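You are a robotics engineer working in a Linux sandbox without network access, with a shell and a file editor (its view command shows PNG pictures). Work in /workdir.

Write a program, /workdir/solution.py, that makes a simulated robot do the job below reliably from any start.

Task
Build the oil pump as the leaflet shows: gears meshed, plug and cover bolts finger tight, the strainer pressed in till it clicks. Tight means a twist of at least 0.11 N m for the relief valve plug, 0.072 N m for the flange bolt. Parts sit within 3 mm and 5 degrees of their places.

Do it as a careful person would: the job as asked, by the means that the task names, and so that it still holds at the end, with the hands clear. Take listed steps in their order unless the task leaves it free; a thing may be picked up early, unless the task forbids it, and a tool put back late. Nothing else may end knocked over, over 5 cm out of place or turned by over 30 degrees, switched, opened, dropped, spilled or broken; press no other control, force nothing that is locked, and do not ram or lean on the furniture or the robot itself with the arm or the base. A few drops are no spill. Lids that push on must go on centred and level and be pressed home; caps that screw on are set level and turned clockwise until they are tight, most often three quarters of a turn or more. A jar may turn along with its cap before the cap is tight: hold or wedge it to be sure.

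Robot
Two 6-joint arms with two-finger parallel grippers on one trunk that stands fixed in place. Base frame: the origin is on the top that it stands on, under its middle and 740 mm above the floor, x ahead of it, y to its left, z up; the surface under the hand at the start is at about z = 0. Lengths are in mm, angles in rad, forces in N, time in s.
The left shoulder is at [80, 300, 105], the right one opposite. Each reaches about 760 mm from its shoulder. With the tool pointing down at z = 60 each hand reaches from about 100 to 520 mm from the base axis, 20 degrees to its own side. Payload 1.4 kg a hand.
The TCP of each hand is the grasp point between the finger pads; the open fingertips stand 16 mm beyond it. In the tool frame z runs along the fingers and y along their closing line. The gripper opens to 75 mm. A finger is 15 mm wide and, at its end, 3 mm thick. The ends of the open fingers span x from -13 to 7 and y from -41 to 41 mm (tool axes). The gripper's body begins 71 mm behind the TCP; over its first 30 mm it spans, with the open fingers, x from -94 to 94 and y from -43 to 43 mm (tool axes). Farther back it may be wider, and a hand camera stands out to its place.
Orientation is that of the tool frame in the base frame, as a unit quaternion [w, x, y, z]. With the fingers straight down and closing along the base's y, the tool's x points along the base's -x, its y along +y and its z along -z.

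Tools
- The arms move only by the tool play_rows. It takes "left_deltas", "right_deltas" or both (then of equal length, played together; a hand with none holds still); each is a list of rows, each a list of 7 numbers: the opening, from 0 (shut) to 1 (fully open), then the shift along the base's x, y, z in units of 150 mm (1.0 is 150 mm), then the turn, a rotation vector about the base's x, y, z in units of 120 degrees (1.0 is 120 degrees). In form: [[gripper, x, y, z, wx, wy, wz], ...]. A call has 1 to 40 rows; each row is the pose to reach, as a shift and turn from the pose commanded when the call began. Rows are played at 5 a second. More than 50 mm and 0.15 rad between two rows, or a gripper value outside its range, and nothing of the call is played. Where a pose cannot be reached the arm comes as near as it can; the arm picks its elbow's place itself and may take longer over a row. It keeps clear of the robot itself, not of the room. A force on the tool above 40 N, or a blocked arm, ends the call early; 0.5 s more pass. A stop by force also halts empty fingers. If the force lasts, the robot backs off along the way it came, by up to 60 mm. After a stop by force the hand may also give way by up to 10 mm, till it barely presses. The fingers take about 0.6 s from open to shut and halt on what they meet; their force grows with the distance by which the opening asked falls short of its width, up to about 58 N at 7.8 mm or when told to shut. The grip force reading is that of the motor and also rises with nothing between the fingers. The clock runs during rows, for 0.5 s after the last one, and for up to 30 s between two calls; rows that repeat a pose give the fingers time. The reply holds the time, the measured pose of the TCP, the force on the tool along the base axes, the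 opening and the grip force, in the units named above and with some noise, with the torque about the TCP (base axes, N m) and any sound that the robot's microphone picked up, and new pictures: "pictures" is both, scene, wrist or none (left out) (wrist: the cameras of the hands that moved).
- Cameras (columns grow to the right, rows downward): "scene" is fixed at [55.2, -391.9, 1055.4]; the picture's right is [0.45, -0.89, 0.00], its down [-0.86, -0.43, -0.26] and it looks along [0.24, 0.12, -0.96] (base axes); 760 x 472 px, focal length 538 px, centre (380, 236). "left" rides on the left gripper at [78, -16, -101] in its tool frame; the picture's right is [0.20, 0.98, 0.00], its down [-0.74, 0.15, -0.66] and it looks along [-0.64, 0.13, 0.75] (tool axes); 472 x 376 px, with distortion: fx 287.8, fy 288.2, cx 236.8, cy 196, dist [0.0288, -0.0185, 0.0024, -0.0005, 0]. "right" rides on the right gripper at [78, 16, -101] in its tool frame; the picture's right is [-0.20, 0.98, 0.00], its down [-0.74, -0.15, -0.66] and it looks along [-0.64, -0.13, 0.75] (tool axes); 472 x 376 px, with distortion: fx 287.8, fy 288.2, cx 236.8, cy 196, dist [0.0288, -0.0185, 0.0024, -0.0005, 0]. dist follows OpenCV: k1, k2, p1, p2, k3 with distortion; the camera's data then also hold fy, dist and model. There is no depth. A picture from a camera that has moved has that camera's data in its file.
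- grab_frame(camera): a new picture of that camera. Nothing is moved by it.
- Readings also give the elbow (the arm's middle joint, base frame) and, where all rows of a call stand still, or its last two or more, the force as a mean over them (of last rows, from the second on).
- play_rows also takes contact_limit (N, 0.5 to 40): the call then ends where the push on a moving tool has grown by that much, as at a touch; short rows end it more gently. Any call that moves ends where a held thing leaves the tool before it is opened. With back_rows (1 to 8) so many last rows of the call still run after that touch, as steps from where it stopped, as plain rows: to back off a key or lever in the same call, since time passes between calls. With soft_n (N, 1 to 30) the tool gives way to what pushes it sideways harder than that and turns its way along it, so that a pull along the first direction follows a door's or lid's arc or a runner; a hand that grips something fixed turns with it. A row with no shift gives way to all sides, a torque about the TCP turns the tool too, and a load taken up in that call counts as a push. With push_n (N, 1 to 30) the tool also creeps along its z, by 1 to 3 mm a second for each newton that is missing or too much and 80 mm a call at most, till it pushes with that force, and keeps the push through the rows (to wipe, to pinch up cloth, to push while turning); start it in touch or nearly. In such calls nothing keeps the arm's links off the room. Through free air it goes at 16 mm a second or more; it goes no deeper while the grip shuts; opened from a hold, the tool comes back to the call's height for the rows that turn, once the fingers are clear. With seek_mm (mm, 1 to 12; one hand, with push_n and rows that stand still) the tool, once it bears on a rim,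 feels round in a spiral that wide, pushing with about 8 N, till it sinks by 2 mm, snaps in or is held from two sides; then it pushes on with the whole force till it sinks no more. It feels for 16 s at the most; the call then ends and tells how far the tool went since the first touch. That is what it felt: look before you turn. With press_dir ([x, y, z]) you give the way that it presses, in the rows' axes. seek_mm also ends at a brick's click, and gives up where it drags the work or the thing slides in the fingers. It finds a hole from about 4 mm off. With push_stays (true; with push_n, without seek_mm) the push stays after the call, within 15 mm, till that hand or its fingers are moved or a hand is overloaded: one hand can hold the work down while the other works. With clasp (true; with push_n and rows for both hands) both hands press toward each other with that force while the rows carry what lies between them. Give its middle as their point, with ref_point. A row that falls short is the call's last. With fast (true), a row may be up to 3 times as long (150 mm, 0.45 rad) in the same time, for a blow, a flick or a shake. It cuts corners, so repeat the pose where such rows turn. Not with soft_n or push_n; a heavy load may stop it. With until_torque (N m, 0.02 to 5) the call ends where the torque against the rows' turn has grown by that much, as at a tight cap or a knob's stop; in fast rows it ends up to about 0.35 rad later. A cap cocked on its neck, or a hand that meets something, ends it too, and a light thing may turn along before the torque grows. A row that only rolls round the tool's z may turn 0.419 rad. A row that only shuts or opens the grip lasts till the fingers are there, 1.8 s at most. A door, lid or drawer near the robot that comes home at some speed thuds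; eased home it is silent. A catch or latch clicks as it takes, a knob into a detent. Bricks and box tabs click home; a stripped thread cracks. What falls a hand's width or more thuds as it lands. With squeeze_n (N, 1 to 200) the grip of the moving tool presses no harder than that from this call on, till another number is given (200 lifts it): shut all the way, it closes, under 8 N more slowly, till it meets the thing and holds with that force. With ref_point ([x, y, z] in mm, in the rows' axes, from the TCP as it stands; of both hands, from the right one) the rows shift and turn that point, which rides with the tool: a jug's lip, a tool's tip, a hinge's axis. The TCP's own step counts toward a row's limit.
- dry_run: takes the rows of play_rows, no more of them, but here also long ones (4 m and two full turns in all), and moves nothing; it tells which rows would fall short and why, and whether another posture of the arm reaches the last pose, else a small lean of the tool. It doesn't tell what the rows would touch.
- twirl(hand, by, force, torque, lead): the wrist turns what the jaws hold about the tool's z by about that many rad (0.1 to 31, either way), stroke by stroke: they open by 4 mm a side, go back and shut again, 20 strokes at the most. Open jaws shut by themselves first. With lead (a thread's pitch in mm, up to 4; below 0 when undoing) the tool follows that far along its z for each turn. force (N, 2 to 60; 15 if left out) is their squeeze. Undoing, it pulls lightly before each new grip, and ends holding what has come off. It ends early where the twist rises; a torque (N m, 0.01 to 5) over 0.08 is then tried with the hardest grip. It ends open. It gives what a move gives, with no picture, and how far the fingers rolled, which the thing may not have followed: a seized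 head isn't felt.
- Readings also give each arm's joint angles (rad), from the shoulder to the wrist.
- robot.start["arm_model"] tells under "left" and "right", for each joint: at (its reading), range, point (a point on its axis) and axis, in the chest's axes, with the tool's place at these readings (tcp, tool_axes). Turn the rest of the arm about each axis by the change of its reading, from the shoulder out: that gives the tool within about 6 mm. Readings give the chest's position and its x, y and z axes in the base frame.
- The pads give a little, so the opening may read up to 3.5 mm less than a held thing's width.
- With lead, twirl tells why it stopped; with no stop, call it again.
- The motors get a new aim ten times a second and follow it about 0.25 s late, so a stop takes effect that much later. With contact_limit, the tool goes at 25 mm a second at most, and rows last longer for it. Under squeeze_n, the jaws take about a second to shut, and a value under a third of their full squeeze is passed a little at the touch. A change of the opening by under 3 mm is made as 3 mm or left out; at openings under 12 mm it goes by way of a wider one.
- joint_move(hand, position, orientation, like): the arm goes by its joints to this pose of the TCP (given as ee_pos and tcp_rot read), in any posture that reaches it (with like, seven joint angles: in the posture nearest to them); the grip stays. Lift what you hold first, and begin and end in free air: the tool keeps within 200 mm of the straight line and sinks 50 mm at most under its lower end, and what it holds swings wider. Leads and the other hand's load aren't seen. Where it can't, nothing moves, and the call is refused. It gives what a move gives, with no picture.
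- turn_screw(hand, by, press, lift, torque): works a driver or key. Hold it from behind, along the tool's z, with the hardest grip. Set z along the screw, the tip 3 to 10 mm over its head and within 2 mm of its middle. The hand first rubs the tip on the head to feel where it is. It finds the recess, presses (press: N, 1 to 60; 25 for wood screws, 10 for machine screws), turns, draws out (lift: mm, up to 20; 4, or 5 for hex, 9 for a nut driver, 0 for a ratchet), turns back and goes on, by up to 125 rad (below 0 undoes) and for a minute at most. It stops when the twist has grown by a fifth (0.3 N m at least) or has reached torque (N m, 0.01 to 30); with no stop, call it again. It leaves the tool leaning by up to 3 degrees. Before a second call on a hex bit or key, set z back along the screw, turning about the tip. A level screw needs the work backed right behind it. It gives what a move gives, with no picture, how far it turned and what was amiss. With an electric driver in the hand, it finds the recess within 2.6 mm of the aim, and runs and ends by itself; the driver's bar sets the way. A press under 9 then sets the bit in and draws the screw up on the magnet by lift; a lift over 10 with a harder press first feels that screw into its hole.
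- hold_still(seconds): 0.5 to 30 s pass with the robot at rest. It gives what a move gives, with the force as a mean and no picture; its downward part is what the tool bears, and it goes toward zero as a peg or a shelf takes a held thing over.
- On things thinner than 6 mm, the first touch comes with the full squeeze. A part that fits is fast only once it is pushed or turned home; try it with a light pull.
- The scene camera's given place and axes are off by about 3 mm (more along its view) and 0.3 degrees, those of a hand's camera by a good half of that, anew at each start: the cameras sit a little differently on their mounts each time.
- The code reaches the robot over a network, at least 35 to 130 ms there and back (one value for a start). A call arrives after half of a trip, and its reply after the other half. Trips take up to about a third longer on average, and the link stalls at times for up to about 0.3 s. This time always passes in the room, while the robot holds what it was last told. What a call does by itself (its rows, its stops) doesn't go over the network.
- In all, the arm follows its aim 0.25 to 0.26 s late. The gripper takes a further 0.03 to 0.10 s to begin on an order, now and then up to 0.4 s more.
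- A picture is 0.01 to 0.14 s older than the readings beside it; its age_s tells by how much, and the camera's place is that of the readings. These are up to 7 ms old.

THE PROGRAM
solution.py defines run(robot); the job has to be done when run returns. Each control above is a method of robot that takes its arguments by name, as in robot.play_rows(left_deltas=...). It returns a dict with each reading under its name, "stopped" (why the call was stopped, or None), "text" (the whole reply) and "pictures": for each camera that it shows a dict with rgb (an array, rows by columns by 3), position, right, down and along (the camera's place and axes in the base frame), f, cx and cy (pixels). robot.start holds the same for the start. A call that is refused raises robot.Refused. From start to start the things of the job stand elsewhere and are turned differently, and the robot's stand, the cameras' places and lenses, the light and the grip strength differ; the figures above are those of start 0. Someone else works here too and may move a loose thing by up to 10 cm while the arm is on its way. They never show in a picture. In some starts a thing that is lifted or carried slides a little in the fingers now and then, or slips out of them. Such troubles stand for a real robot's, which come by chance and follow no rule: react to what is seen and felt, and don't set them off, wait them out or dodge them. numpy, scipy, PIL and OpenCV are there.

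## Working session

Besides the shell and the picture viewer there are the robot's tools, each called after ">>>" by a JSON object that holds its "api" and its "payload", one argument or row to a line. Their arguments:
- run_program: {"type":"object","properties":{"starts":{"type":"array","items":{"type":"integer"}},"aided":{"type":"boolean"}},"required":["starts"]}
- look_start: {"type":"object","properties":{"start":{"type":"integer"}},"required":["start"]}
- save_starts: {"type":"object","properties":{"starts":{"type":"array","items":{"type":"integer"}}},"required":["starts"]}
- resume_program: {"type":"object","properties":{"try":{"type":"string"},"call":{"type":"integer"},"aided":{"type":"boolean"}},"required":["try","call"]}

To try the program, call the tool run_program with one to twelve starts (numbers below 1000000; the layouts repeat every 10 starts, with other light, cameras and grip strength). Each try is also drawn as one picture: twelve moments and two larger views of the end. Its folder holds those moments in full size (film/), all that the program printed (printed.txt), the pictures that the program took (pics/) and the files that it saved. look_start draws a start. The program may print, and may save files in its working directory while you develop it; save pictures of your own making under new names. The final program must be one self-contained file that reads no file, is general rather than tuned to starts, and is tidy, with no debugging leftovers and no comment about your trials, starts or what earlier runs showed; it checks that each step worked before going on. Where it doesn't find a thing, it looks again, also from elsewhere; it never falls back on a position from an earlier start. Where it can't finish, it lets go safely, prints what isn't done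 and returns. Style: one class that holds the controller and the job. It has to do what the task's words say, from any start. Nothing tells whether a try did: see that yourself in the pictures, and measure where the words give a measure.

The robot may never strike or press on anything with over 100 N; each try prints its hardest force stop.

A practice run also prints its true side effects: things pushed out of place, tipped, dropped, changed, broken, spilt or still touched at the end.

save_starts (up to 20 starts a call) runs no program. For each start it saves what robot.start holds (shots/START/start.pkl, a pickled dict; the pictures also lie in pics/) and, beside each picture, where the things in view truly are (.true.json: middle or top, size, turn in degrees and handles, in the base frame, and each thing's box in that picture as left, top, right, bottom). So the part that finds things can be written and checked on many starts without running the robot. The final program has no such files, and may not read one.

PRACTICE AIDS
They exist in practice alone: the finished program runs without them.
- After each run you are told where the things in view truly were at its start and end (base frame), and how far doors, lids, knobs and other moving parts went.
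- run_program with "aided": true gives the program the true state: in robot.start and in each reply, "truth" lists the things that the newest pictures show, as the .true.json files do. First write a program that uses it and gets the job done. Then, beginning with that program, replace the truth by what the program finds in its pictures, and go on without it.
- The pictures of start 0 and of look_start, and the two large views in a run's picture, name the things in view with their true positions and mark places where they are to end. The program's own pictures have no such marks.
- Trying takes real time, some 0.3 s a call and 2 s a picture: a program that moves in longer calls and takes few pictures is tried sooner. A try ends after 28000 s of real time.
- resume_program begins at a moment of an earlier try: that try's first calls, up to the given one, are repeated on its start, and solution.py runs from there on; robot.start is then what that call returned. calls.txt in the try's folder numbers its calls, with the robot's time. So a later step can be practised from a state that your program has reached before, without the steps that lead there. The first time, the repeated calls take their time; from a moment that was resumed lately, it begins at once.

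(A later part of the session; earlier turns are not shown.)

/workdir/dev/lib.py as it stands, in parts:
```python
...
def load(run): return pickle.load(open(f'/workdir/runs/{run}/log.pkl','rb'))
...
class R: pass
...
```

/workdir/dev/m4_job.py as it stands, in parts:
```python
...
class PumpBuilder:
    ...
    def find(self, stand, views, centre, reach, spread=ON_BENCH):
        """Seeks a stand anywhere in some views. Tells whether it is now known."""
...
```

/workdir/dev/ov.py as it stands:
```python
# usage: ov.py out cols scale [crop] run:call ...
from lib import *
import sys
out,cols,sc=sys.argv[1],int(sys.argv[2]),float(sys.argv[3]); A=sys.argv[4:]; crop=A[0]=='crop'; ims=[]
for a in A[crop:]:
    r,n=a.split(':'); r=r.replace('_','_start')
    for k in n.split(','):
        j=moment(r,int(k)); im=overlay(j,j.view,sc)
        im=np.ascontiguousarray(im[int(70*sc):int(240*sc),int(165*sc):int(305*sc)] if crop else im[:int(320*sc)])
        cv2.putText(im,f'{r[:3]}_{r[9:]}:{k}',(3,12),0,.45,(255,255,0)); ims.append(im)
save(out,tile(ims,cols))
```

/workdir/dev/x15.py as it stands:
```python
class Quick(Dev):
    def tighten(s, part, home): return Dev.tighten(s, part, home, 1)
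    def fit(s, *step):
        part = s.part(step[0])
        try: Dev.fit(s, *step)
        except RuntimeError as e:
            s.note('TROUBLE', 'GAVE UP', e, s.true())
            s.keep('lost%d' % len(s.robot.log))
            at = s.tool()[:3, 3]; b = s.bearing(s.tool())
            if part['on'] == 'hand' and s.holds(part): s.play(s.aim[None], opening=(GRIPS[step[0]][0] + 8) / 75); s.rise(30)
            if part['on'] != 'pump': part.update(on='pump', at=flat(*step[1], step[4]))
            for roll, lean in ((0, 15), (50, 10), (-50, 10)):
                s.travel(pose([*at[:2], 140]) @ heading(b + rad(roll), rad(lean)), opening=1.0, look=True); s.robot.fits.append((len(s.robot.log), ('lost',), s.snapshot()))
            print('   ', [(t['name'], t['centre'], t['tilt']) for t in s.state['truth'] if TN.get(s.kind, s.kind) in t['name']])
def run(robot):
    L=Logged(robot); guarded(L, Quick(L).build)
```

>>> {"api": "run_program", "payload": {
  "starts": [1,2,3,4,5,6,7,8,9,20],
  "aided": true
}}

```text
start 1: the program ran to its end; ended at 777 s after 287 calls; force stops 0; side effects: none; picture: runs/021_start1/film.png
truly, at the start (base frame, mm): idler spindle middle [192.0, -140.0, 30.0], turned -70.0 degrees; drive gear middle [173.0, -88.0, 33.0], turned -70.0 degrees; idler gear middle [254.0, 32.0, 13.0], turned -20.0 degrees; relief plunger middle [209.0, -187.0, 25.0], turned -70.0 degrees; relief spring middle [155.0, -207.0, 25.0], turned -70.0 degrees; pump cover middle [553.0, -171.0, 13.0], turned -40.0 degrees; dowel middle [118.0, -108.0, 24.0], turned -70.0 degrees; dowel middle [136.0, -155.0, 24.0], turned -70.0 degrees; relief valve plug middle [515.0, -346.0, 27.0], turned -39.0 degrees; oil strainer middle [579.0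, -402.0, 44.0], turned -39.0 degrees; flange bolt middle [471.0, -385.0, 25.0], turned -39.0 degrees; flange bolt middle [502.0, -410.0, 25.0], turned -22.0 degrees; flange bolt middle [533.0, -435.0, 25.0], turned -5.0 degrees; flange bolt middle [564.0, -460.0, 25.0], turned 12.0 degrees; pump leaflet middle [600.0, 26.0, 133.0], turned -42.0 degrees; wide parts block middle [164.0, -145.0, 11.0], turned -70.0 degrees
truly, at the end (base frame, mm): drive gear middle [353.0, -141.0, 45.0], turned -89.0 degrees; pump cover middle [379.0, -149.0, 91.0], turned -41.0 degrees; relief valve plug middle [422.0, -210.0, 81.0], turned -163.0 degrees; oil strainer middle [357.0, -267.0, 40.0], turned 144.0 degrees; flange bolt middle [392.0, -224.0, 21.0], turned -115.0 degrees; flange bolt middle [316.0, -144.0, 84.0], turned -16.0 degrees; flange bolt middle [373.0, -200.0, 84.0], turned 47.0 degrees; flange bolt middle [212.0, -1.0, 7.0], turned -106.0 degrees; wide parts block middle [164.0, -143.0, 11.0], turned -70.0 degrees; pump leaflet middle [600.0, 26.0, 133.0], turned -42.0 degrees; bolt block middle [542.0, -399.0, 11.0], turned -37.0 degrees
[49] TROUBLE GAVE UP the drive gear is not in its seat T[353, -141] z[18, 72] y-89 t0
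    [('drive gear', [353.0, -141.0, 45.0], 0)]
[156] TROUBLE the fingers did not shut on the cover
[196] TROUBLE GAVE UP the cover does not go in T[374, -145] z[71, 113] y-36 t7
    [('pump cover', [374.0, -146.0, 91.0], 8)]
[210] TROUBLE GAVE UP the pump is not to be seen T[412, -160] z[86, 112] y-15 t1
    [('flange bolt', [392.0, -224.0, 21.0], 180), ('flange bolt', [502.0, -410.0, 25.0], 0), ('flange bolt', [533.0, -435.0, 25.0], 0), ('flange bolt', [564.0, -460.0, 25.0], 0)]
[230] TROUBLE GAVE UP the pump is not to be seen T[313, -145] z[85, 111] y-14 t1
    [('flange bolt', [392.0, -224.0, 21.0], 180), ('flange bolt', [316.0, -144.0, 84.0], 0), ('flange bolt', [533.0, -435.0, 25.0], 0), ('flange bolt', [564.0, -461.0, 25.0], 0)]
[247] TROUBLE GAVE UP the pump is not to be seen T[370, -200] z[85, 111] y47 t1
    [('flange bolt', [392.0, -224.0, 21.0], 180), ('flange bolt', [316.0, -144.0, 84.0], 0), ('flange bolt', [373.0, -200.0, 84.0], 0), ('flange bolt', [567.0, -461.0, 25.0], 0)]
[265] TROUBLE GAVE UP the pump is not to be seen T[355, -104] z[87, 113] y45 t0
    [('flange bolt', [392.0, -224.0, 21.0], 180), ('flange bolt', [316.0, -144.0, 84.0], 0), ('flange bolt', [373.0, -200.0, 84.0], 0), ('flange bolt', [212.0, -1.0, 7.0], 73)]
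[281] TROUBLE GAVE UP the pump is not to be seen T[347, -164] z[100, 172] y-3 t1
    [('oil strainer', [357.0, -267.0, 40.0], 169)]
END 777.3

start 2: the program ran to its end; ended at 793 s after 295 calls; force stops 2, the hardest at 40 N; side effects: none; picture: runs/021_start2/film.png
truly, at the start (base frame, mm): idler spindle middle [203.0, -118.0, 30.0], turned -75.0 degrees; drive gear middle [189.0, -65.0, 33.0], turned -75.0 degrees; idler gear middle [276.0, 128.0, 13.0], turned -54.0 degrees; relief plunger middle [216.0, -166.0, 25.0], turned -75.0 degrees; relief spring middle [160.0, -181.0, 25.0], turned -75.0 degrees; pump cover middle [642.0, -222.0, 13.0], turned -42.0 degrees; dowel middle [133.0, -80.0, 24.0], turned -75.0 degrees; dowel middle [146.0, -128.0, 24.0], turned -75.0 degrees; relief valve plug middle [440.0, -353.0, 27.0], turned -29.0 degrees; oil strainer middle [513.0, -397.0, 44.0], turned -29.0 degrees; flange bolt middle [403.0, -399.0, 25.0], turned -29.0 degrees; flange bolt middle [438.0, -419.0, 25.0], turned -12.0 degrees; flange bolt middle [473.0, -438.0, 25.0], turned 5.0 degrees; flange bolt middle [508.0, -457.0, 25.0], turned 22.0 degrees; bolt block middle [472.0, -399.0, 11.0], turned -29.0 degrees; pump leaflet middle [532.0, 93.0, 133.0], turned -47.0 degrees
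truly, at the end (base frame, mm): idler spindle middle [376.0, -163.0, 50.0], turned -105.0 degrees; drive gear middle [352.0, -141.0, 45.0], turned -90.0 degrees; idler gear middle [375.0, -163.0, 59.0], turned -113.0 degrees; pump cover middle [725.0, -162.0, 13.0], turned -47.0 degrees; dowel middle [373.0, -117.0, 70.0], turned -119.0 degrees; dowel middle [399.0, -143.0, 70.0], turned -115.0 degrees; relief valve plug middle [422.0, -210.0, 81.0], turned -162.0 degrees; oil strainer middle [486.0, -40.0, 35.0], turned -109.0 degrees; flange bolt middle [412.0, -161.0, 84.0], turned -154.0 degrees; flange bolt middle [316.0, -144.0, 84.0], turned -84.0 degrees; flange bolt middle [373.0, -200.0, 84.0], turned 106.0 degrees; flange bolt middle [350.0, -106.0, 85.0], turned 46.0 degrees; wide parts block middle [176.0, -119.0, 11.0], turned -75.0 degrees; bolt block middle [480.0, -401.0, 11.0], turned -31.0 degrees; pump leaflet middle [532.0, 93.0, 133.0], turned -47.0 degrees
[151] TROUBLE the cover has moved
[154] MOVED cover True
[155] MOVED cover False
[161] MOVED cover False
[176] TROUBLE the fingers did not shut on the cover
[188] TROUBLE the fingers did not shut on the cover
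[193] TROUBLE the cover has moved
[193] TROUBLE GAVE UP the cover has moved T[725, -162] z[0, 26] y-47 t0
    [('pump cover', [725.0, -162.0, 13.0], 0)]
[251] TROUBLE GAVE UP the pump is not to be seen T[372, -201] z[86, 112] y106 t1
    [('flange bolt', [412.0, -161.0, 84.0], 0), ('flange bolt', [316.0, -144.0, 84.0], 0), ('flange bolt', [373.0, -200.0, 84.0], 0), ('flange bolt', [511.0, -459.0, 25.0], 0)]
[257] MOVED bolt block False
[272] TROUBLE GAVE UP the pump is not to be seen T[350, -107] z[86, 112] y46 t0
    [('flange bolt', [412.0, -161.0, 84.0], 0), ('flange bolt', [316.0, -144.0, 84.0], 0), ('flange bolt', [373.0, -200.0, 84.0], 0), ('flange bolt', [350.0, -106.0, 85.0], 0)]
[289] TROUBLE GAVE UP the pump is not to be seen T[349, -165] z[103, 173] y17 t1
    [('oil strainer', [486.0, -40.0, 35.0], 180)]
END 792.7

start 3: the program ran to its end; ended at 706 s after 275 calls; force stops 0; side effects: none; picture: runs/021_start3/film.png
truly, at the start (base frame, mm): idler spindle middle [186.0, -115.0, 30.0], turned -61.0 degrees; drive gear middle [160.0, -66.0, 33.0], turned -61.0 degrees; idler gear middle [308.0, 31.0, 13.0], turned -21.0 degrees; relief plunger middle [211.0, -158.0, 25.0], turned -61.0 degrees; relief spring middle [160.0, -186.0, 25.0], turned -61.0 degrees; pump cover middle [562.0, -174.0, 13.0], turned -56.0 degrees; dowel middle [109.0, -95.0, 24.0], turned -61.0 degrees; dowel middle [133.0, -138.0, 24.0], turned -61.0 degrees; relief valve plug middle [550.0, -327.0, 27.0], turned -40.0 degrees; oil strainer middle [614.0, -383.0, 44.0], turned -40.0 degrees; flange bolt middle [506.0, -365.0, 25.0], turned -40.0 degrees; flange bolt middle [537.0, -391.0, 25.0], turned -23.0 degrees; flange bolt middle [567.0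, -416.0, 25.0], turned -6.0 degrees; flange bolt middle [598.0, -442.0, 25.0], turned 11.0 degrees; pump leaflet middle [561.0, 79.0, 133.0], turned -44.0 degrees; wide parts block middle [160.0, -124.0, 11.0], turned -61.0 degrees
truly, at the end (base frame, mm): pump cover middle [365.0, -152.0, 85.0], turned -45.0 degrees; dowel middle [374.0, -117.0, 70.0], turned -56.0 degrees; dowel middle [399.0, -143.0, 70.0], turned -85.0 degrees; relief valve plug middle [422.0, -210.0, 81.0], turned -164.0 degrees; oil strainer middle [353.0, -163.0, 119.0], turned 6.0 degrees; flange bolt middle [412.0, -161.0, 84.0], turned -157.0 degrees; flange bolt middle [316.0, -144.0, 84.0], turned -146.0 degrees; flange bolt middle [373.0, -200.0, 84.0], turned -100.0 degrees; flange bolt middle [356.0, -104.0, 84.0], turned -84.0 degrees; wide parts block middle [160.0, -123.0, 11.0], turned -61.0 degrees; pump leaflet middle [561.0, 79.0, 133.0], turned -44.0 degrees; bolt block middle [577.0, -379.0, 11.0], turned -38.0 degrees
[178] TROUBLE the fingers did not shut on the bolt
[271] TROUBLE GAVE UP the strainer is not in its seat T[353, -163] z[84, 154] y6 t0
    [('oil strainer', [353.0, -163.0, 119.0], 0)]
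END 705.5

start 4: the program ran to its end; ended at 669 s after 250 calls; force stops 0; side effects: none; picture: runs/021_start4/film.png
truly, at the start (base frame, mm): idler spindle middle [199.0, -149.0, 30.0], turned -64.0 degrees; drive gear middle [175.0, -100.0, 33.0], turned -64.0 degrees; idler gear middle [404.0, 150.0, 13.0], turned -44.0 degrees; relief plunger middle [221.0, -194.0, 25.0], turned -64.0 degrees; relief spring middle [168.0, -219.0, 25.0], turned -64.0 degrees; pump cover middle [588.0, -193.0, 13.0], turned -51.0 degrees; dowel middle [144.0, -170.0, 24.0], turned -64.0 degrees; relief valve plug middle [421.0, -359.0, 27.0], turned -27.0 degrees; oil strainer middle [495.0, -399.0, 44.0], turned -27.0 degrees; flange bolt middle [386.0, -406.0, 25.0], turned -27.0 degrees; flange bolt middle [422.0, -424.0, 25.0], turned -10.0 degrees; flange bolt middle [457.0, -442.0, 25.0], turned 7.0 degrees; flange bolt middle [493.0, -460.0, 25.0], turned 24.0 degrees; bolt block middle [454.0, -403.0, 11.0], turned -27.0 degrees; wide parts block middle [172.0, -157.0, 11.0], turned -64.0 degrees; pump leaflet middle [623.0, 4.0, 133.0], turned -46.0 degrees
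truly, at the end (base frame, mm): idler gear middle [375.0, -163.0, 59.0], turned -68.0 degrees; pump cover middle [364.0, -152.0, 85.0], turned -45.0 degrees; dowel middle [373.0, -117.0, 70.0], turned -101.0 degrees; relief valve plug middle [422.0, -210.0, 81.0], turned -163.0 degrees; oil strainer middle [352.0, -163.0, 119.0], turned 9.0 degrees; flange bolt middle [412.0, -161.0, 84.0], turned -155.0 degrees; flange bolt middle [316.0, -144.0, 84.0], turned -85.0 degrees; flange bolt middle [373.0, -200.0, 84.0], turned -99.0 degrees; flange bolt middle [356.0, -104.0, 84.0], turned -83.0 degrees; wide parts block middle [172.0, -156.0, 11.0], turned -64.0 degrees; pump leaflet middle [626.0, 1.0, 133.0], turned -46.0 degrees; bolt block middle [457.0, -405.0, 11.0], turned -26.0 degrees
END 668.9

start 5: the program ran to its end; ended at 687 s after 260 calls; force stops 0; side effects: none; picture: runs/021_start5/film.png
truly, at the start (base frame, mm): idler spindle middle [172.0, -107.0, 30.0], turned -68.0 degrees; drive gear middle [152.0, -56.0, 33.0], turned -68.0 degrees; idler gear middle [248.0, 62.0, 13.0], turned -37.0 degrees; relief plunger middle [191.0, -153.0, 25.0], turned -68.0 degrees; relief spring middle [137.0, -175.0, 25.0], turned -68.0 degrees; pump cover middle [558.0, -288.0, 13.0], turned -15.0 degrees; dowel middle [98.0, -77.0, 24.0], turned -68.0 degrees; dowel middle [117.0, -124.0, 24.0], turned -68.0 degrees; relief valve plug middle [473.0, -403.0, 27.0], turned -41.0 degrees; oil strainer middle [535.0, -461.0, 44.0], turned -41.0 degrees; flange bolt middle [427.0, -441.0, 25.0], turned -41.0 degrees; flange bolt middle [457.0, -467.0, 25.0], turned -24.0 degrees; flange bolt middle [488.0, -493.0, 25.0], turned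 -7.0 degrees; flange bolt middle [518.0, -519.0, 25.0], turned 10.0 degrees; pump leaflet middle [585.0, 35.0, 133.0], turned -44.0 degrees; bolt block middle [494.0, -455.0, 11.0], turned -41.0 degrees
truly, at the end (base frame, mm): relief plunger middle [617.0, -179.0, 8.0], turned -73.0 degrees; pump cover middle [364.0, -152.0, 85.0], turned -45.0 degrees; dowel middle [373.0, -118.0, 70.0], turned -124.0 degrees; dowel middle [399.0, -143.0, 70.0], turned -101.0 degrees; relief valve plug middle [422.0, -210.0, 81.0], turned -164.0 degrees; oil strainer middle [352.0, -164.0, 119.0], turned -10.0 degrees; flange bolt middle [412.0, -161.0, 84.0], turned -156.0 degrees; flange bolt middle [316.0, -144.0, 84.0], turned -147.0 degrees; flange bolt middle [373.0, -200.0, 84.0], turned -101.0 degrees; flange bolt middle [356.0, -104.0, 84.0], turned -84.0 degrees; wide parts block middle [145.0, -111.0, 11.0], turned -68.0 degrees; pump leaflet middle [585.0, 35.0, 133.0], turned -44.0 degrees; bolt block middle [498.0, -457.0, 11.0], turned -41.0 degrees
[68] TROUBLE GAVE UP the plunger has left the fingers T[616, -175] z[-3, 19] y107 t90
    [('relief plunger', [617.0, -179.0, 8.0], 90)]
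[256] TROUBLE GAVE UP the strainer is not in its seat T[352, -164] z[84, 154] y-10 t0
    [('oil strainer', [352.0, -164.0, 119.0], 0)]
END 687.1

start 6: the program ran to its end; ended at 688 s after 263 calls; force stops 0; side effects: none; picture: runs/021_start6/film.png
truly, at the start (base frame, mm): idler spindle middle [179.0, -110.0, 30.0], turned -40.0 degrees; drive gear middle [137.0, -74.0, 33.0], turned -40.0 degrees; idler gear middle [265.0, 89.0, 13.0], turned -16.0 degrees; relief plunger middle [217.0, -142.0, 25.0], turned -40.0 degrees; pump cover middle [589.0, -203.0, 13.0], turned -43.0 degrees; dowel middle [99.0, -119.0, 24.0], turned -40.0 degrees; dowel middle [138.0, -151.0, 24.0], turned -40.0 degrees; relief valve plug middle [448.0, -329.0, 27.0], turned -38.0 degrees; oil strainer middle [513.0, -385.0, 44.0], turned -38.0 degrees; flange bolt middle [404.0, -369.0, 25.0], turned -38.0 degrees; flange bolt middle [436.0, -393.0, 25.0], turned -21.0 degrees; flange bolt middle [467.0, -418.0, 25.0], turned -4.0 degrees; flange bolt middle [498.0, -443.0, 25.0], turned 13.0 degrees; bolt block middle [472.0, -380.0, 11.0], turned -38.0 degrees; pump leaflet middle [547.0, 95.0, 133.0], turned -44.0 degrees; wide parts block middle [157.0, -128.0, 11.0], turned -40.0 degrees
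truly, at the end (base frame, mm): idler gear middle [376.0, -163.0, 59.0], turned -68.0 degrees; pump cover middle [364.0, -152.0, 85.0], turned -45.0 degrees; dowel middle [373.0, -117.0, 70.0], turned -92.0 degrees; relief valve plug middle [422.0, -210.0, 81.0], turned -162.0 degrees; oil strainer middle [352.0, -163.0, 119.0], turned -9.0 degrees; flange bolt middle [316.0, -144.0, 84.0], turned -146.0 degrees; flange bolt middle [373.0, -200.0, 84.0], turned -99.0 degrees; flange bolt middle [356.0, -104.0, 84.0], turned -84.0 degrees; wide parts block middle [157.0, -127.0, 11.0], turned -41.0 degrees; bolt block middle [475.0, -381.0, 11.0], turned -38.0 degrees; pump leaflet middle [547.0, 95.0, 133.0], turned -44.0 degrees
END 687.7

start 7: the program ran to its end; ended at 936 s after 346 calls; force stops 0; side effects: none; picture: runs/021_start7/film.png
truly, at the start (base frame, mm): idler spindle middle [185.0, 42.0, 30.0], turned -46.0 degrees; drive gear middle [147.0, 82.0, 33.0], turned -46.0 degrees; idler gear middle [327.0, 22.0, 13.0], turned -53.0 degrees; relief plunger middle [220.0, 6.0, 25.0], turned -46.0 degrees; relief spring middle [178.0, -34.0, 25.0], turned -46.0 degrees; pump cover middle [633.0, -158.0, 13.0], turned -59.0 degrees; dowel middle [105.0, 42.0, 24.0], turned -46.0 degrees; dowel middle [140.0, 6.0, 24.0], turned -46.0 degrees; relief valve plug middle [439.0, -348.0, 27.0], turned -37.0 degrees; oil strainer middle [504.0, -401.0, 44.0], turned -37.0 degrees; flange bolt middle [395.0, -388.0, 25.0], turned -37.0 degrees; flange bolt middle [427.0, -412.0, 25.0], turned -20.0 degrees; flange bolt middle [459.0, -436.0, 25.0], turned -3.0 degrees; flange bolt middle [491.0, -460.0, 25.0], turned 14.0 degrees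; bolt block middle [463.0, -398.0, 11.0], turned -37.0 degrees; pump leaflet middle [498.0, 132.0, 133.0], turned -39.0 degrees
truly, at the end (base frame, mm): idler gear middle [327.0, 22.0, 13.0], turned -53.0 degrees; pump cover middle [364.0, -153.0, 85.0], turned -45.0 degrees; dowel middle [373.0, -118.0, 70.0], turned -104.0 degrees; dowel middle [399.0, -143.0, 70.0], turned -85.0 degrees; oil strainer middle [353.0, -164.0, 119.0], turned -10.0 degrees; flange bolt middle [412.0, -161.0, 84.0], turned -155.0 degrees; flange bolt middle [316.0, -144.0, 84.0], turned -146.0 degrees; flange bolt middle [373.0, -200.0, 84.0], turned -100.0 degrees; flange bolt middle [356.0, -104.0, 84.0], turned -83.0 degrees; bolt block middle [465.0, -399.0, 11.0], turned -37.0 degrees; wide parts block middle [162.0, 28.0, 11.0], turned -47.0 degrees; pump leaflet middle [498.0, 132.0, 133.0], turned -39.0 degrees
[45] MOVED idler gear False
[51] MOVED idler gear False
[57] MOVED idler gear False
[63] MOVED idler gear False
[63] TROUBLE the idler gear is not where it was
[71] MOVED idler gear False
[77] MOVED idler gear False
[83] MOVED idler gear False
[89] MOVED idler gear False
[89] TROUBLE the idler gear is not where it was
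[97] MOVED idler gear False
[103] MOVED idler gear False
[109] MOVED idler gear False
[115] MOVED idler gear False
[115] TROUBLE the idler gear is not where it was
[123] MOVED idler gear False
[129] MOVED idler gear False
[135] MOVED idler gear False
[141] MOVED idler gear False
[141] TROUBLE the idler gear is not where it was
[141] TROUBLE GAVE UP the idler gear is not where it was T[327, 22] z[0, 26] y-53 t0
    [('idler gear', [327.0, 22.0, 13.0], 0)]
[342] TROUBLE GAVE UP the strainer is not in its seat T[353, -164] z[84, 154] y-10 t0
    [('oil strainer', [353.0, -164.0, 119.0], 0)]
END 935.8

start 8: the program ran to its end; ended at 709 s after 261 calls; force stops 0; side effects: none; picture: runs/021_start8/film.png
truly, at the start (base frame, mm): idler spindle middle [187.0, 5.0, 30.0], turned -44.0 degrees; drive gear middle [147.0, 43.0, 33.0], turned -44.0 degrees; idler gear middle [317.0, -21.0, 13.0], turned -41.0 degrees; relief plunger middle [223.0, -30.0, 25.0], turned -44.0 degrees; relief spring middle [183.0, -72.0, 25.0], turned -44.0 degrees; pump cover middle [645.0, -192.0, 13.0], turned -45.0 degrees; dowel middle [107.0, 1.0, 24.0], turned -44.0 degrees; dowel middle [143.0, -34.0, 24.0], turned -44.0 degrees; relief valve plug middle [512.0, -361.0, 27.0], turned -31.0 degrees; oil strainer middle [583.0, -408.0, 44.0], turned -31.0 degrees; flange bolt middle [473.0, -406.0, 25.0], turned -31.0 degrees; flange bolt middle [507.0, -426.0, 25.0], turned -14.0 degrees; flange bolt middle [541.0, -447.0, 25.0], turned 3.0 degrees; flange bolt middle [575.0, -468.0, 25.0], turned 20.0 degrees; pump leaflet middle [528.0, 119.0, 133.0], turned -42.0 degrees; bolt block middle [541.0, -409.0, 11.0], turned -31.0 degrees
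truly, at the end (base frame, mm): pump cover middle [365.0, -152.0, 85.0], turned -45.0 degrees; dowel middle [374.0, -117.0, 70.0], turned -78.0 degrees; dowel middle [399.0, -143.0, 70.0], turned -94.0 degrees; relief valve plug middle [422.0, -210.0, 81.0], turned -163.0 degrees; oil strainer middle [354.0, -163.0, 119.0], turned 13.0 degrees; flange bolt middle [474.0, -127.0, 9.0], turned -163.0 degrees; flange bolt middle [316.0, -144.0, 84.0], turned -85.0 degrees; flange bolt middle [373.0, -200.0, 84.0], turned -100.0 degrees; flange bolt middle [356.0, -104.0, 84.0], turned -143.0 degrees; wide parts block middle [164.0, -11.0, 11.0], turned -44.0 degrees; pump leaflet middle [528.0, 119.0, 133.0], turned -42.0 degrees; bolt block middle [544.0, -409.0, 11.0], turned -31.0 degrees
[157] TROUBLE GAVE UP the bolt has left the fingers T[474, -127] z[-2, 21] y-163 t104
    [('flange bolt', [474.0, -127.0, 9.0], 104), ('flange bolt', [508.0, -426.0, 25.0], 0), ('flange bolt', [542.0, -447.0, 25.0], 0), ('flange bolt', [576.0, -468.0, 25.0], 0)]
[257] TROUBLE GAVE UP the strainer is not in its seat T[354, -163] z[84, 154] y13 t0
    [('oil strainer', [354.0, -163.0, 119.0], 0)]
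END 708.7

start 9: the program ran to its end; ended at 863 s after 321 calls; force stops 3, the hardest at 54 N; side effects: none; picture: runs/021_start9/film.png
truly, at the start (base frame, mm): idler spindle middle [188.0, -116.0, 30.0], turned -77.0 degrees; drive gear middle [176.0, -62.0, 33.0], turned -77.0 degrees; idler gear middle [191.0, 45.0, 13.0], turned -35.0 degrees; relief plunger middle [200.0, -164.0, 25.0], turned -77.0 degrees; relief spring middle [143.0, -177.0, 25.0], turned -77.0 degrees; pump cover middle [549.0, -169.0, 13.0], turned -46.0 degrees; dowel middle [119.0, -75.0, 24.0], turned -77.0 degrees; dowel middle [131.0, -124.0, 24.0], turned -77.0 degrees; relief valve plug middle [568.0, -336.0, 27.0], turned -42.0 degrees; oil strainer middle [629.0, -395.0, 44.0], turned -42.0 degrees; flange bolt middle [522.0, -372.0, 25.0], turned -42.0 degrees; flange bolt middle [552.0, -399.0, 25.0], turned -25.0 degrees; flange bolt middle [581.0, -426.0, 25.0], turned -8.0 degrees; flange bolt middle [611.0, -453.0, 25.0], turned 9.0 degrees; pump leaflet middle [553.0, 93.0, 133.0], turned -46.0 degrees; wide parts block middle [160.0, -117.0, 11.0], turned -77.0 degrees
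truly, at the end (base frame, mm): drive gear middle [162.0, -65.0, 41.0], turned -25.0 degrees; pump cover middle [364.0, -151.0, 85.0], turned -45.0 degrees; dowel middle [373.0, -117.0, 70.0], turned -124.0 degrees; dowel middle [399.0, -143.0, 70.0], turned -78.0 degrees; oil strainer middle [353.0, -163.0, 119.0], turned 5.0 degrees; flange bolt middle [403.0, -163.0, 93.0], turned -15.0 degrees; flange bolt middle [316.0, -144.0, 84.0], turned -145.0 degrees; flange bolt middle [373.0, -200.0, 84.0], turned -99.0 degrees; flange bolt middle [356.0, -104.0, 84.0], turned -142.0 degrees; wide parts block middle [161.0, -106.0, 11.0], turned -82.0 degrees; pump leaflet middle [553.0, 93.0, 133.0], turned -46.0 degrees; bolt block middle [594.0, -389.0, 11.0], turned -41.0 degrees
[38] TROUBLE the drive gear has left the fingers
[38] TROUBLE GAVE UP the drive gear has left the fingers T[159, -76] z[6, 73] y-56 t69
    [('drive gear', [148.0, -84.0, 41.0], 90)]
[86] MOVED bolt block False
[94] TROUBLE the bolt block has moved
[126] TROUBLE the hand met something
[130] TROUBLE the hand met something
[136] TROUBLE the hand met something
[200] TROUBLE GAVE UP the pump is not to be seen T[403, -164] z[80, 106] y-15 t2
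    [('flange bolt', [403.0, -164.0, 93.0], 0), ('flange bolt', [552.0, -399.0, 25.0], 0), ('flange bolt', [582.0, -426.0, 25.0], 0), ('flange bolt', [611.0, -453.0, 25.0], 0)]
[317] TROUBLE GAVE UP the strainer is not in its seat T[353, -163] z[84, 154] y5 t0
    [('oil strainer', [353.0, -163.0, 119.0], 0)]
END 862.6

start 20: the program ran to its end; ended at 649 s after 251 calls; force stops 0; side effects: none; picture: runs/021_start20/film.png
truly, at the start (base frame, mm): idler spindle middle [186.0, -94.0, 30.0], turned -53.0 degrees; drive gear middle [153.0, -50.0, 33.0], turned -53.0 degrees; idler gear middle [225.0, 8.0, 13.0], turned -65.0 degrees; relief plunger middle [216.0, -134.0, 25.0], turned -53.0 degrees; relief spring middle [170.0, -169.0, 25.0], turned -53.0 degrees; pump cover middle [601.0, -254.0, 13.0], turned -34.0 degrees; dowel middle [107.0, -85.0, 24.0], turned -53.0 degrees; dowel middle [137.0, -125.0, 24.0], turned -53.0 degrees; relief valve plug middle [411.0, -375.0, 27.0], turned -14.0 degrees; oil strainer middle [493.0, -398.0, 44.0], turned -14.0 degrees; flange bolt middle [387.0, -428.0, 25.0], turned -14.0 degrees; flange bolt middle [426.0, -438.0, 25.0], turned 3.0 degrees; flange bolt middle [465.0, -448.0, 25.0], turned 20.0 degrees; flange bolt middle [504.0, -457.0, 25.0], turned 37.0 degrees; bolt block middle [453.0, -411.0, 11.0], turned -14.0 degrees; pump leaflet middle [492.0, 84.0, 133.0], turned -46.0 degrees
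truly, at the end (base frame, mm): pump cover middle [363.0, -152.0, 85.0], turned -45.0 degrees; dowel middle [373.0, -117.0, 70.0], turned -57.0 degrees; dowel middle [399.0, -143.0, 70.0], turned -98.0 degrees; oil strainer middle [352.0, -164.0, 119.0], turned 35.0 degrees; flange bolt middle [412.0, -161.0, 84.0], turned -156.0 degrees; flange bolt middle [316.0, -144.0, 84.0], turned -86.0 degrees; flange bolt middle [373.0, -200.0, 84.0], turned -100.0 degrees; flange bolt middle [356.0, -104.0, 84.0], turned -83.0 degrees; wide parts block middle [161.0, -106.0, 11.0], turned -54.0 degrees; pump leaflet middle [492.0, 84.0, 133.0], turned -46.0 degrees; bolt block middle [456.0, -412.0, 11.0], turned -14.0 degrees
[247] TROUBLE GAVE UP the strainer is not in its seat T[352, -164] z[84, 154] y35 t0
    [('oil strainer', [352.0, -164.0, 119.0], 0)]
END 648.9
```

```bash
cd /workdir/dev
sed -n '/===== cover/,/GAVE UP/p' ../runs/021_start1/notes.txt | cut -c1-150 | head -50; echo; grep -B4 "GAVE UP the drive" ../runs/021_start1/notes.txt | cut -c1-150;  grep -h -B2 "GAVE UP the strainer is not" ../runs/021_start[3578]/notes.txt | cut -c1-150; grep found ../runs/021_start7/notes.txt; sed -n '/===== drive/,/GAVE UP/p' ../runs/021_start9/notes.txt | cut -c1-150
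```

```text
[146|388] ===== cover
[146|388] grip cover [75. 14.] 4.82
[147|393] see cover 0.91 [ 0.6 -1.5 -0.9 -0.1 -0.1 -0.3]
[147|393] grip cover [75. 14.] 4.81
[149|397] see cover 0.86 [-2.6  3.6 -1.1 -0.  -0.3  0.2]
[156|414] see cover 0.17 [ 1.4  0.9  0.4 -0.   0.2 -0.1]
[156|414] shut 0.00 42.20 [-2.8  7.8 -5.5 -1.8 -0.4  0.8] T[554, -171] z[0, 26] y-40 t0
[156|414] TROUBLE the fingers did not shut on the cover
   [157] REACH 1 (row 1: the arm can't take that pose from this posture; short by 0.0 mm and 0.07 rad)
right joints
[158|418] grip cover [45. 14.] 5.09
[159|421] see cover 0.86 [ 2.5 -4.5 -0.1 -0.1 -0.3 -0.3]
[159|421] grip cover [75. 14.] 4.81
[161|426] see cover 0.80 [-1.7 -0.7 -4.3 -0.3  0.2  0.5]
[168|443] see cover 0.15 [-2.  -0.2 -1.   0.1  0.2 -0.6]
[168|443] shut 26.40 56.00 [-3.3 -0.7  1.5  0.2 -1.  -0.4] T[568, -166] z[0, 26] y-37 t0
[168|443] part cover 0.13 [-0.8 -0.7 -0.   0.3 -1.3  0.4] 276
[170|445] part cover 0.18 [-1.   0.5  0.2  0.1  0.6 -1.4] 275
[171|451] see pump 0.78 [ 0.6  0.1 -0.7  0.1  0.2 -0. ]
[171|451] part cover 0.22 [-0.5  0.7 -0.1  0.4 -0.5 -1.3] 275
[172|454] see pump 0.77 [-1.3 -0.7 -5.2 -0.3  0.9 -0. ]
[172|454] part cover 0.25 [-0.   0.3  0.   0.7  2.3 -0.2] 273
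[172|454] hover [4.3 5.5 5.2 2.7 1.  0.3] T[382, -146] z[72, 110] y-39 t9
[173|457] see pump 0.57 [-3.2 -0.4 -4.4 -0.7  1.4 -0.1]
[173|457] part cover 0.23 [ 0.6  0.3 -0.1  0.  -0.4 -2.1] 270
[173|457] hover [ 7.3  6.8  3.   1.8 -1.4 -1.4] T[382, -146] z[72, 110] y-39 t9
[174|460] see pump 0.60 [ 0.9  0.7 -4.4 -0.4  1.2  0.1]
[174|460] part cover 0.23 [-0.   0.1 -0.   0.3  0.  -0.1] 270
[174|460] hover [ 6.9  6.7  3.3  1.6 -1.5 -0.8] T[382, -145] z[72, 110] y-38 t9
[175|464] see pump 0.73 [-1.5 -0.6 -2.9 -0.   0.2  0.3]
[175|464] sunk 8.00 [ 5.4  8.4 -4.2  1.9 -0.9 -0.2] [-2.8, -6.6, 28.5] T[382, -144] z[72, 111] y-37 t8
[176|467] see pump 0.76 [ 3.5  1.3 -1.8 -0.1  0.5 -0.1]
[176|467] part cover 0.14 [-0.  -0.7 -0.2  0.3  0.8  0.8] 270
[176|467] hover [ 4.5  8.1 -4.5  1.4  0.   1.4] T[382, -143] z[72, 112] y-36 t8
[177|470] see pump 0.75 [ 1.  -0.4 -0.4  0.   0.3 -0.2]
[177|470] part cover 0.16 [-0.8 -0.5  0.  -0.1  0.5 -0.7] 273
[177|470] hover [ 2.9  7.4 -3.6  0.9 -0.2  0.5] T[382, -143] z[71, 114] y-36 t8
[178|472] see pump 0.74 [-0.1 -0.3  0.2 -0.   0.1 -0.1]
[178|472] part cover 0.17 [ 0.1 -0.4  0.1 -0.7  0.1 -0.4] 272
[178|472] hover [ 2.6  6.4 -3.4  0.3 -0.   0.2] T[381, -143] z[72, 114] y-36 t8
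[179|476] see pump 0.72 [-0.7  0.1 -1.8 -0.1  0.2  0. ]
[179|476] sunk 8.00 [ 2.6  7.3 -4.1  1.9 -0.3  0.2] [0.7, -2.2, 22.0] T[381, -142] z[71, 113] y-37 t8
[180|479] see pump 0.72 [1.  0.6 0.1 0.1 0.1 0.1]
[180|479] part cover 0.14 [ 0.7 -0.7  0.  -0.6  0.3 -0.1] 271
[180|479] hover [ 2.5  5.9 -3.5  0.5  0.2  0.1] T[380, -142] z[71, 114] y-36 t8
[181|482] see pump 0.74 [ 0.7 -1.   0.9  0.  -0.  -0.3]
[181|482] part cover 0.17 [ 0.5  0.5  0.2 -0.   1.9 -0.1] 266
[181|482] hover [-1.2  1.9 -3.6 -0.3  2.3  0.3] T[374, -142] z[72, 113] y-36 t7
[182|484] see pump 0.70 [-0.2  0.5  0.5 -0.  -0.   0.2]
[182|484] part cover 0.18 [ 0.3  0.1  0.1 -0.3 -0.1 -0.1] 262

[47|135] sunk 13.00 [ -1.    0.  -13.8  -0.2   0.2   0.1] [4.5, 3.0, -1.0] T[352, -141] z[32, 86] y-89 t1
[49|137] see pump 0.90 [ 1.9  1.9  0.1 -0.1  0.2  0.1]
[49|137] part drive gear 0.92 [ 1.  -0.3 -2.9  0.1  0.1  0.5] 130
[49|137] seated 0.92 [ 0.9 -0.3 -2.9  0.1  0.1  0.5] T[353, -141] z[18, 72] y-89 t0
[49|137] TROUBLE GAVE UP the drive gear is not in its seat T[353, -141] z[18, 72] y-89 t0
[271|693] part strainer 0.69 [ 2.2 -0.6 -2.  -0.1 -0.6  0.1] 330
[271|693] seated 0.69 [ 2.8 -0.6 -2.  -0.1 -0.6  0.1] T[353, -163] z[84, 154] y6 t0
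[271|693] TROUBLE GAVE UP the strainer is not in its seat T[353, -163] z[84, 154] y6 t0
--
[256|675] part strainer 0.70 [ 1.4 -1.4 -2.4  0.1 -0.4  0. ] 303
[256|675] seated 0.70 [ 1.7 -1.4 -2.4  0.1 -0.4  0. ] T[352, -164] z[84, 154] y-10 t0
[256|675] TROUBLE GAVE UP the strainer is not in its seat T[352, -164] z[84, 154] y-10 t0
--
[342|924] part strainer 0.64 [ 1.9 -0.9 -2.3 -0.2  0.1 -0. ] 289
[342|924] seated 0.64 [ 1.8 -1.2 -2.3 -0.2  0.1 -0. ] T[353, -164] z[84, 154] y-10 t0
[342|924] TROUBLE GAVE UP the strainer is not in its seat T[353, -164] z[84, 154] y-10 t0
--
[257|696] part strainer 0.68 [ 2.5 -1.1 -1.7 -0.1 -0.3 -0.1] 318
[257|696] seated 0.68 [ 2.7 -1.2 -1.7 -0.1 -0.3 -0.1] T[354, -163] z[84, 154] y13 t0
[257|696] TROUBLE GAVE UP the strainer is not in its seat T[354, -163] z[84, 154] y13 t0
[16|40] found bolt block True [ 466.5 -396.8   -4.7]
[16|40] found parts block True [163.4  31.3  -0.6]
[16|40] found leaflet True [503.2 147.2  -2.8]
[16|40] found cover True [ 635.4 -152.8   -2.5]
[16|40] found idler gear True [330.3  28.1  -4.7]
[31|90] ===== drive gear
[31|90] grip drive gear [135.   0.] 0.34
[32|93] see parts block 0.82 [ 0.7  1.6  1.1  0.6  0.1 -0.1]
[32|93] grip drive gear [135.   0.] 0.35
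[32|93] part drive gear 0.85 [-0.   0.  -0.1 -0.   0.   0.1] 170
[32|93] grip drive gear [135.   0.] 0.35
[34|98] see parts block 0.82 [-0.3 -1.   1.4  0.4  0.4 -0. ]
[34|98] part drive gear 0.81 [-0.   0.  -0.2 -0.  -0.  -0.2] 167
[36|103] see parts block 0.82 [-0.2 -0.3  0.1 -0.  -0.1  0. ]
[36|103] shut 39.10 56.10 [ 0.5 -0.2  0.2  0.1  0.2  0. ] T[176, -62] z[6, 60] y-77 t0
[36|103] part drive gear 0.81 [ 0.2 -0.1 -0.3 -0.   0.2  0.2] 156
[38|106] TROUBLE the drive gear has left the fingers
[38|106] TROUBLE GAVE UP the drive gear has left the fingers T[159, -76] z[6, 73] y-56 t69
```

```bash
cd /workdir/dev; python3 ov.py a.png 4 1.05 021_5:67,68,69,70 021_8:156,157,158,159 021_9:36,38,39,40
```

```text
(no output)
```

View /workdir/v/a.png

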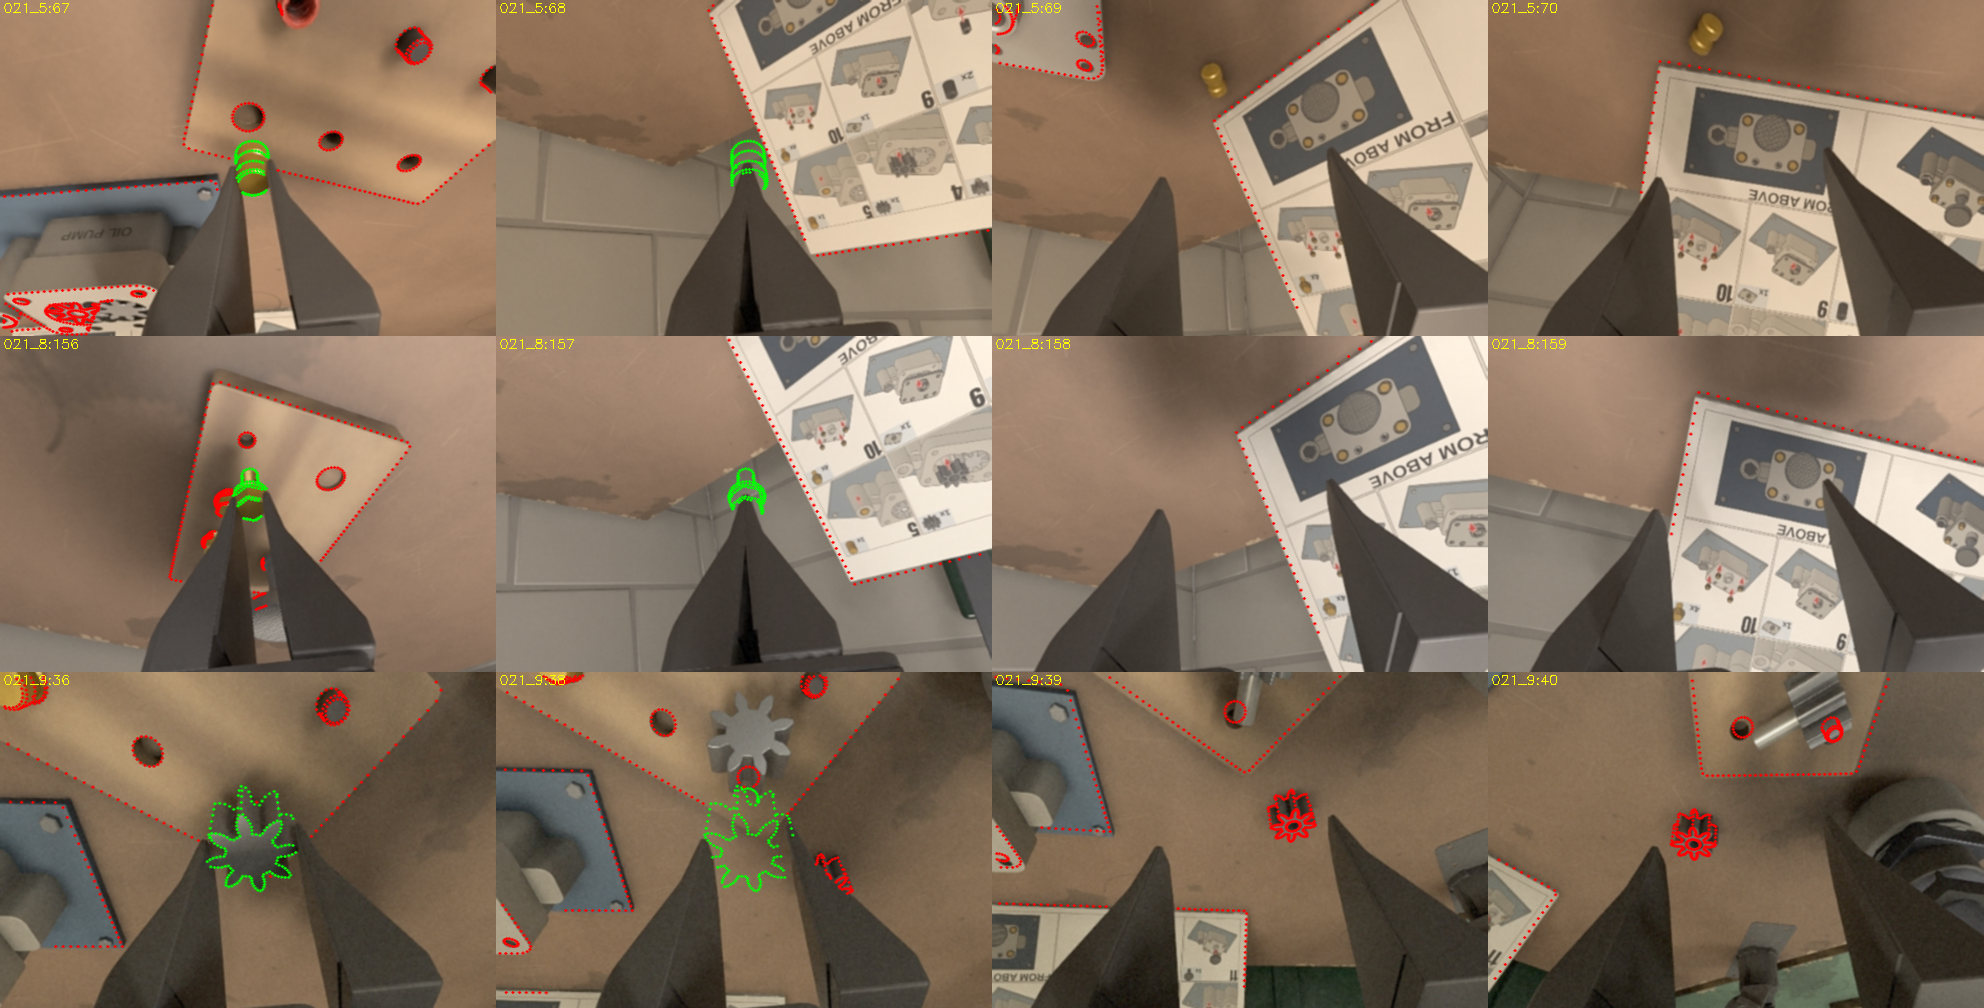

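```bash
cd /workdir/dev; python3 -c "
from lib import *
np.set_printoptions(precision=0)
for run,n in (('021_start5',68),('021_start8',157),('021_start9',38),('021_start9',37)):
    st,log=load(run); r=log[n-1][2]; R=np.array(log[n-1][1]['right_deltas'])*[1,150,150,150,120,120,120]
    print(run,n,log[n-2][2]['right_ee_pos'],r['right_ee_pos'],r['stopped'],r.get('heard'),log[n-2][2]['right_gripper_width'],r['right_gripper_width'],r['time_s']-log[n-2][2]['time_s']); print(R[::2,1:].T)
"; grep -B6 "GAVE UP" ../runs/021_start5/notes.txt | head -8 | cut -c1-150; sed -n '/===== idler/,/MOVED/p' ../runs/021_start7/notes.txt | cut -c1-150;  python3 ov.py a.png 4 1.05 021_7:45,46,47,51 021_1:147,149,156,168 021_2:149,151,154,155
```

```text
021_start5 68 [189.0, -151.4, 73.9] [523.4, -179.9, 254.7] stopped in row 19 (right hand): the held thing left the tool; the commanded pose is now the measured one thud 13.9 0.0 5.299999999999983
[[  2.  11.  11.  14.  45. 104. 182. 258. 313. 340. 342. 334. 313. 280. 247. 234.]
 [  2.  12.  13.  13.  26.  40.  40.  21.  -9. -30. -33. -35. -40. -47. -54. -58.]
 [  9.  69. 127. 137. 150. 168. 181. 184. 180. 175. 172. 153. 118.  79.  50.  39.]
 [  0.   1.   3.   3.   5.   7.  10.  13.  14.  15.  15.  12.   9.   4.   1.  -0.]
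 [ -0.  -1.  -2.  -3.  -4.  -7. -12. -17. -21. -23. -23. -19. -13.  -6.  -0.   2.]
 [ -0.  -0.  -0.  -0.  -4. -10. -18. -26. -32. -35. -36. -36. -36. -37. -37. -37.]]
021_start8 157 [476.6, -405.8, 86.4] [500.4, -124.1, 258.9] stopped in row 23 (right hand): the held thing left the tool; the commanded pose is now the measured one thud 11.9 0.0 6.0
[[  4.  29.  56.  69.  71.  74.  78.  73.  55.  36.  27.  23.   8. -19. -49. -63.]
 [ -1.  -7. -14. -17. -18.   3.  60. 138. 212. 264. 282. 280. 275. 264. 252. 247.]
 [  4.  35.  84. 127. 143. 146. 152. 160. 168. 174. 176. 164. 133.  93.  60.  47.]
 [ -0.  -2.  -4.  -6.  -7.  -6.  -3.  -0.   3.   6.   6.   6.   4.   2.   1.   0.]
 [ -1.  -7. -16. -24. -27. -27. -27. -28. -28. -28. -28. -25. -19. -11.  -4.  -2.]
 [  0.   0.   0.   0.   0.   1.   4.   8.  12.  15.  16.  16.  16.  16.  16.  16.]]
021_start9 38 [173.0, -47.3, 86.9] [173.3, -48.3, 105.2] None None 39.1 30.2 1.2000000000000028
[[-0. -0.]
 [-0. -0.]
 [ 7. 20.]
 [ 0.  0.]
 [-0. -0.]
 [-0. -0.]]
021_start9 37 [170.8, -48.7, 65.5] [173.0, -47.3, 86.9] None None 39.1 39.1 2.3999999999999915
[[-0. -0. -0. -1.]
 [-0. -0. -0. -1.]
 [ 3.  9. 14. 20.]
 [ 1.  1.  1.  1.]
 [-1. -1. -1. -1.]
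 [-0. -0. -0. -0.]]
[65|174] shut 13.90 60.10 [ 0.5  0.2 -0.1 -0.1  0.2 -0.1] T[191, -153] z[14, 36] y-68 t1
[65|174] part plunger 0.90 [ 0.1  0.3  0.  -0.1  0.7  0.1] 50
[67|177] part plunger 0.69 [ 0.3 -0.1 -0.2 -0.2 -0.7  0.1] 89
   [68] STOP stopped in row 19 (right hand): the held thing left the tool; the commanded pose is now th
   [68] HEARD thud
[68|182] see pump 0.00 [-14.1   0.2  -3.8   0.   -0.   -3.1]
[68|182] TROUBLE GAVE UP the plunger has left the fingers T[616, -175] z[-3, 19] y107 t90
--
[44|130] ===== idler gear
[44|130] grip idler gear [0. 0.] 0.68
[45|133] see idler gear 0.00 [ -4.8 -20.3  -5.6   0.    0.  -32. ]
[45|133] MOVED idler gear FalseTraceback (most recent call last):
  File "/workdir/dev/ov.py", line 8, in <module>
    j=moment(r,int(k)); im=overlay(j,j.view,sc)
  File "/workdir/dev/lib.py", line 52, in moment
    j=PumpBuilder.__new__(PumpBuilder); j.__dict__.update(copy.deepcopy(F[which][2])); j.state=log[n-1][2]; p=dict(j.state['pictures']['right']); p['rgb']=rgb_of(p); j.take_in(p); return j
                                                                                                                   ~~~~~~~~~~~~~~~~~~~^^^^^^^^^
KeyError: 'right'
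```

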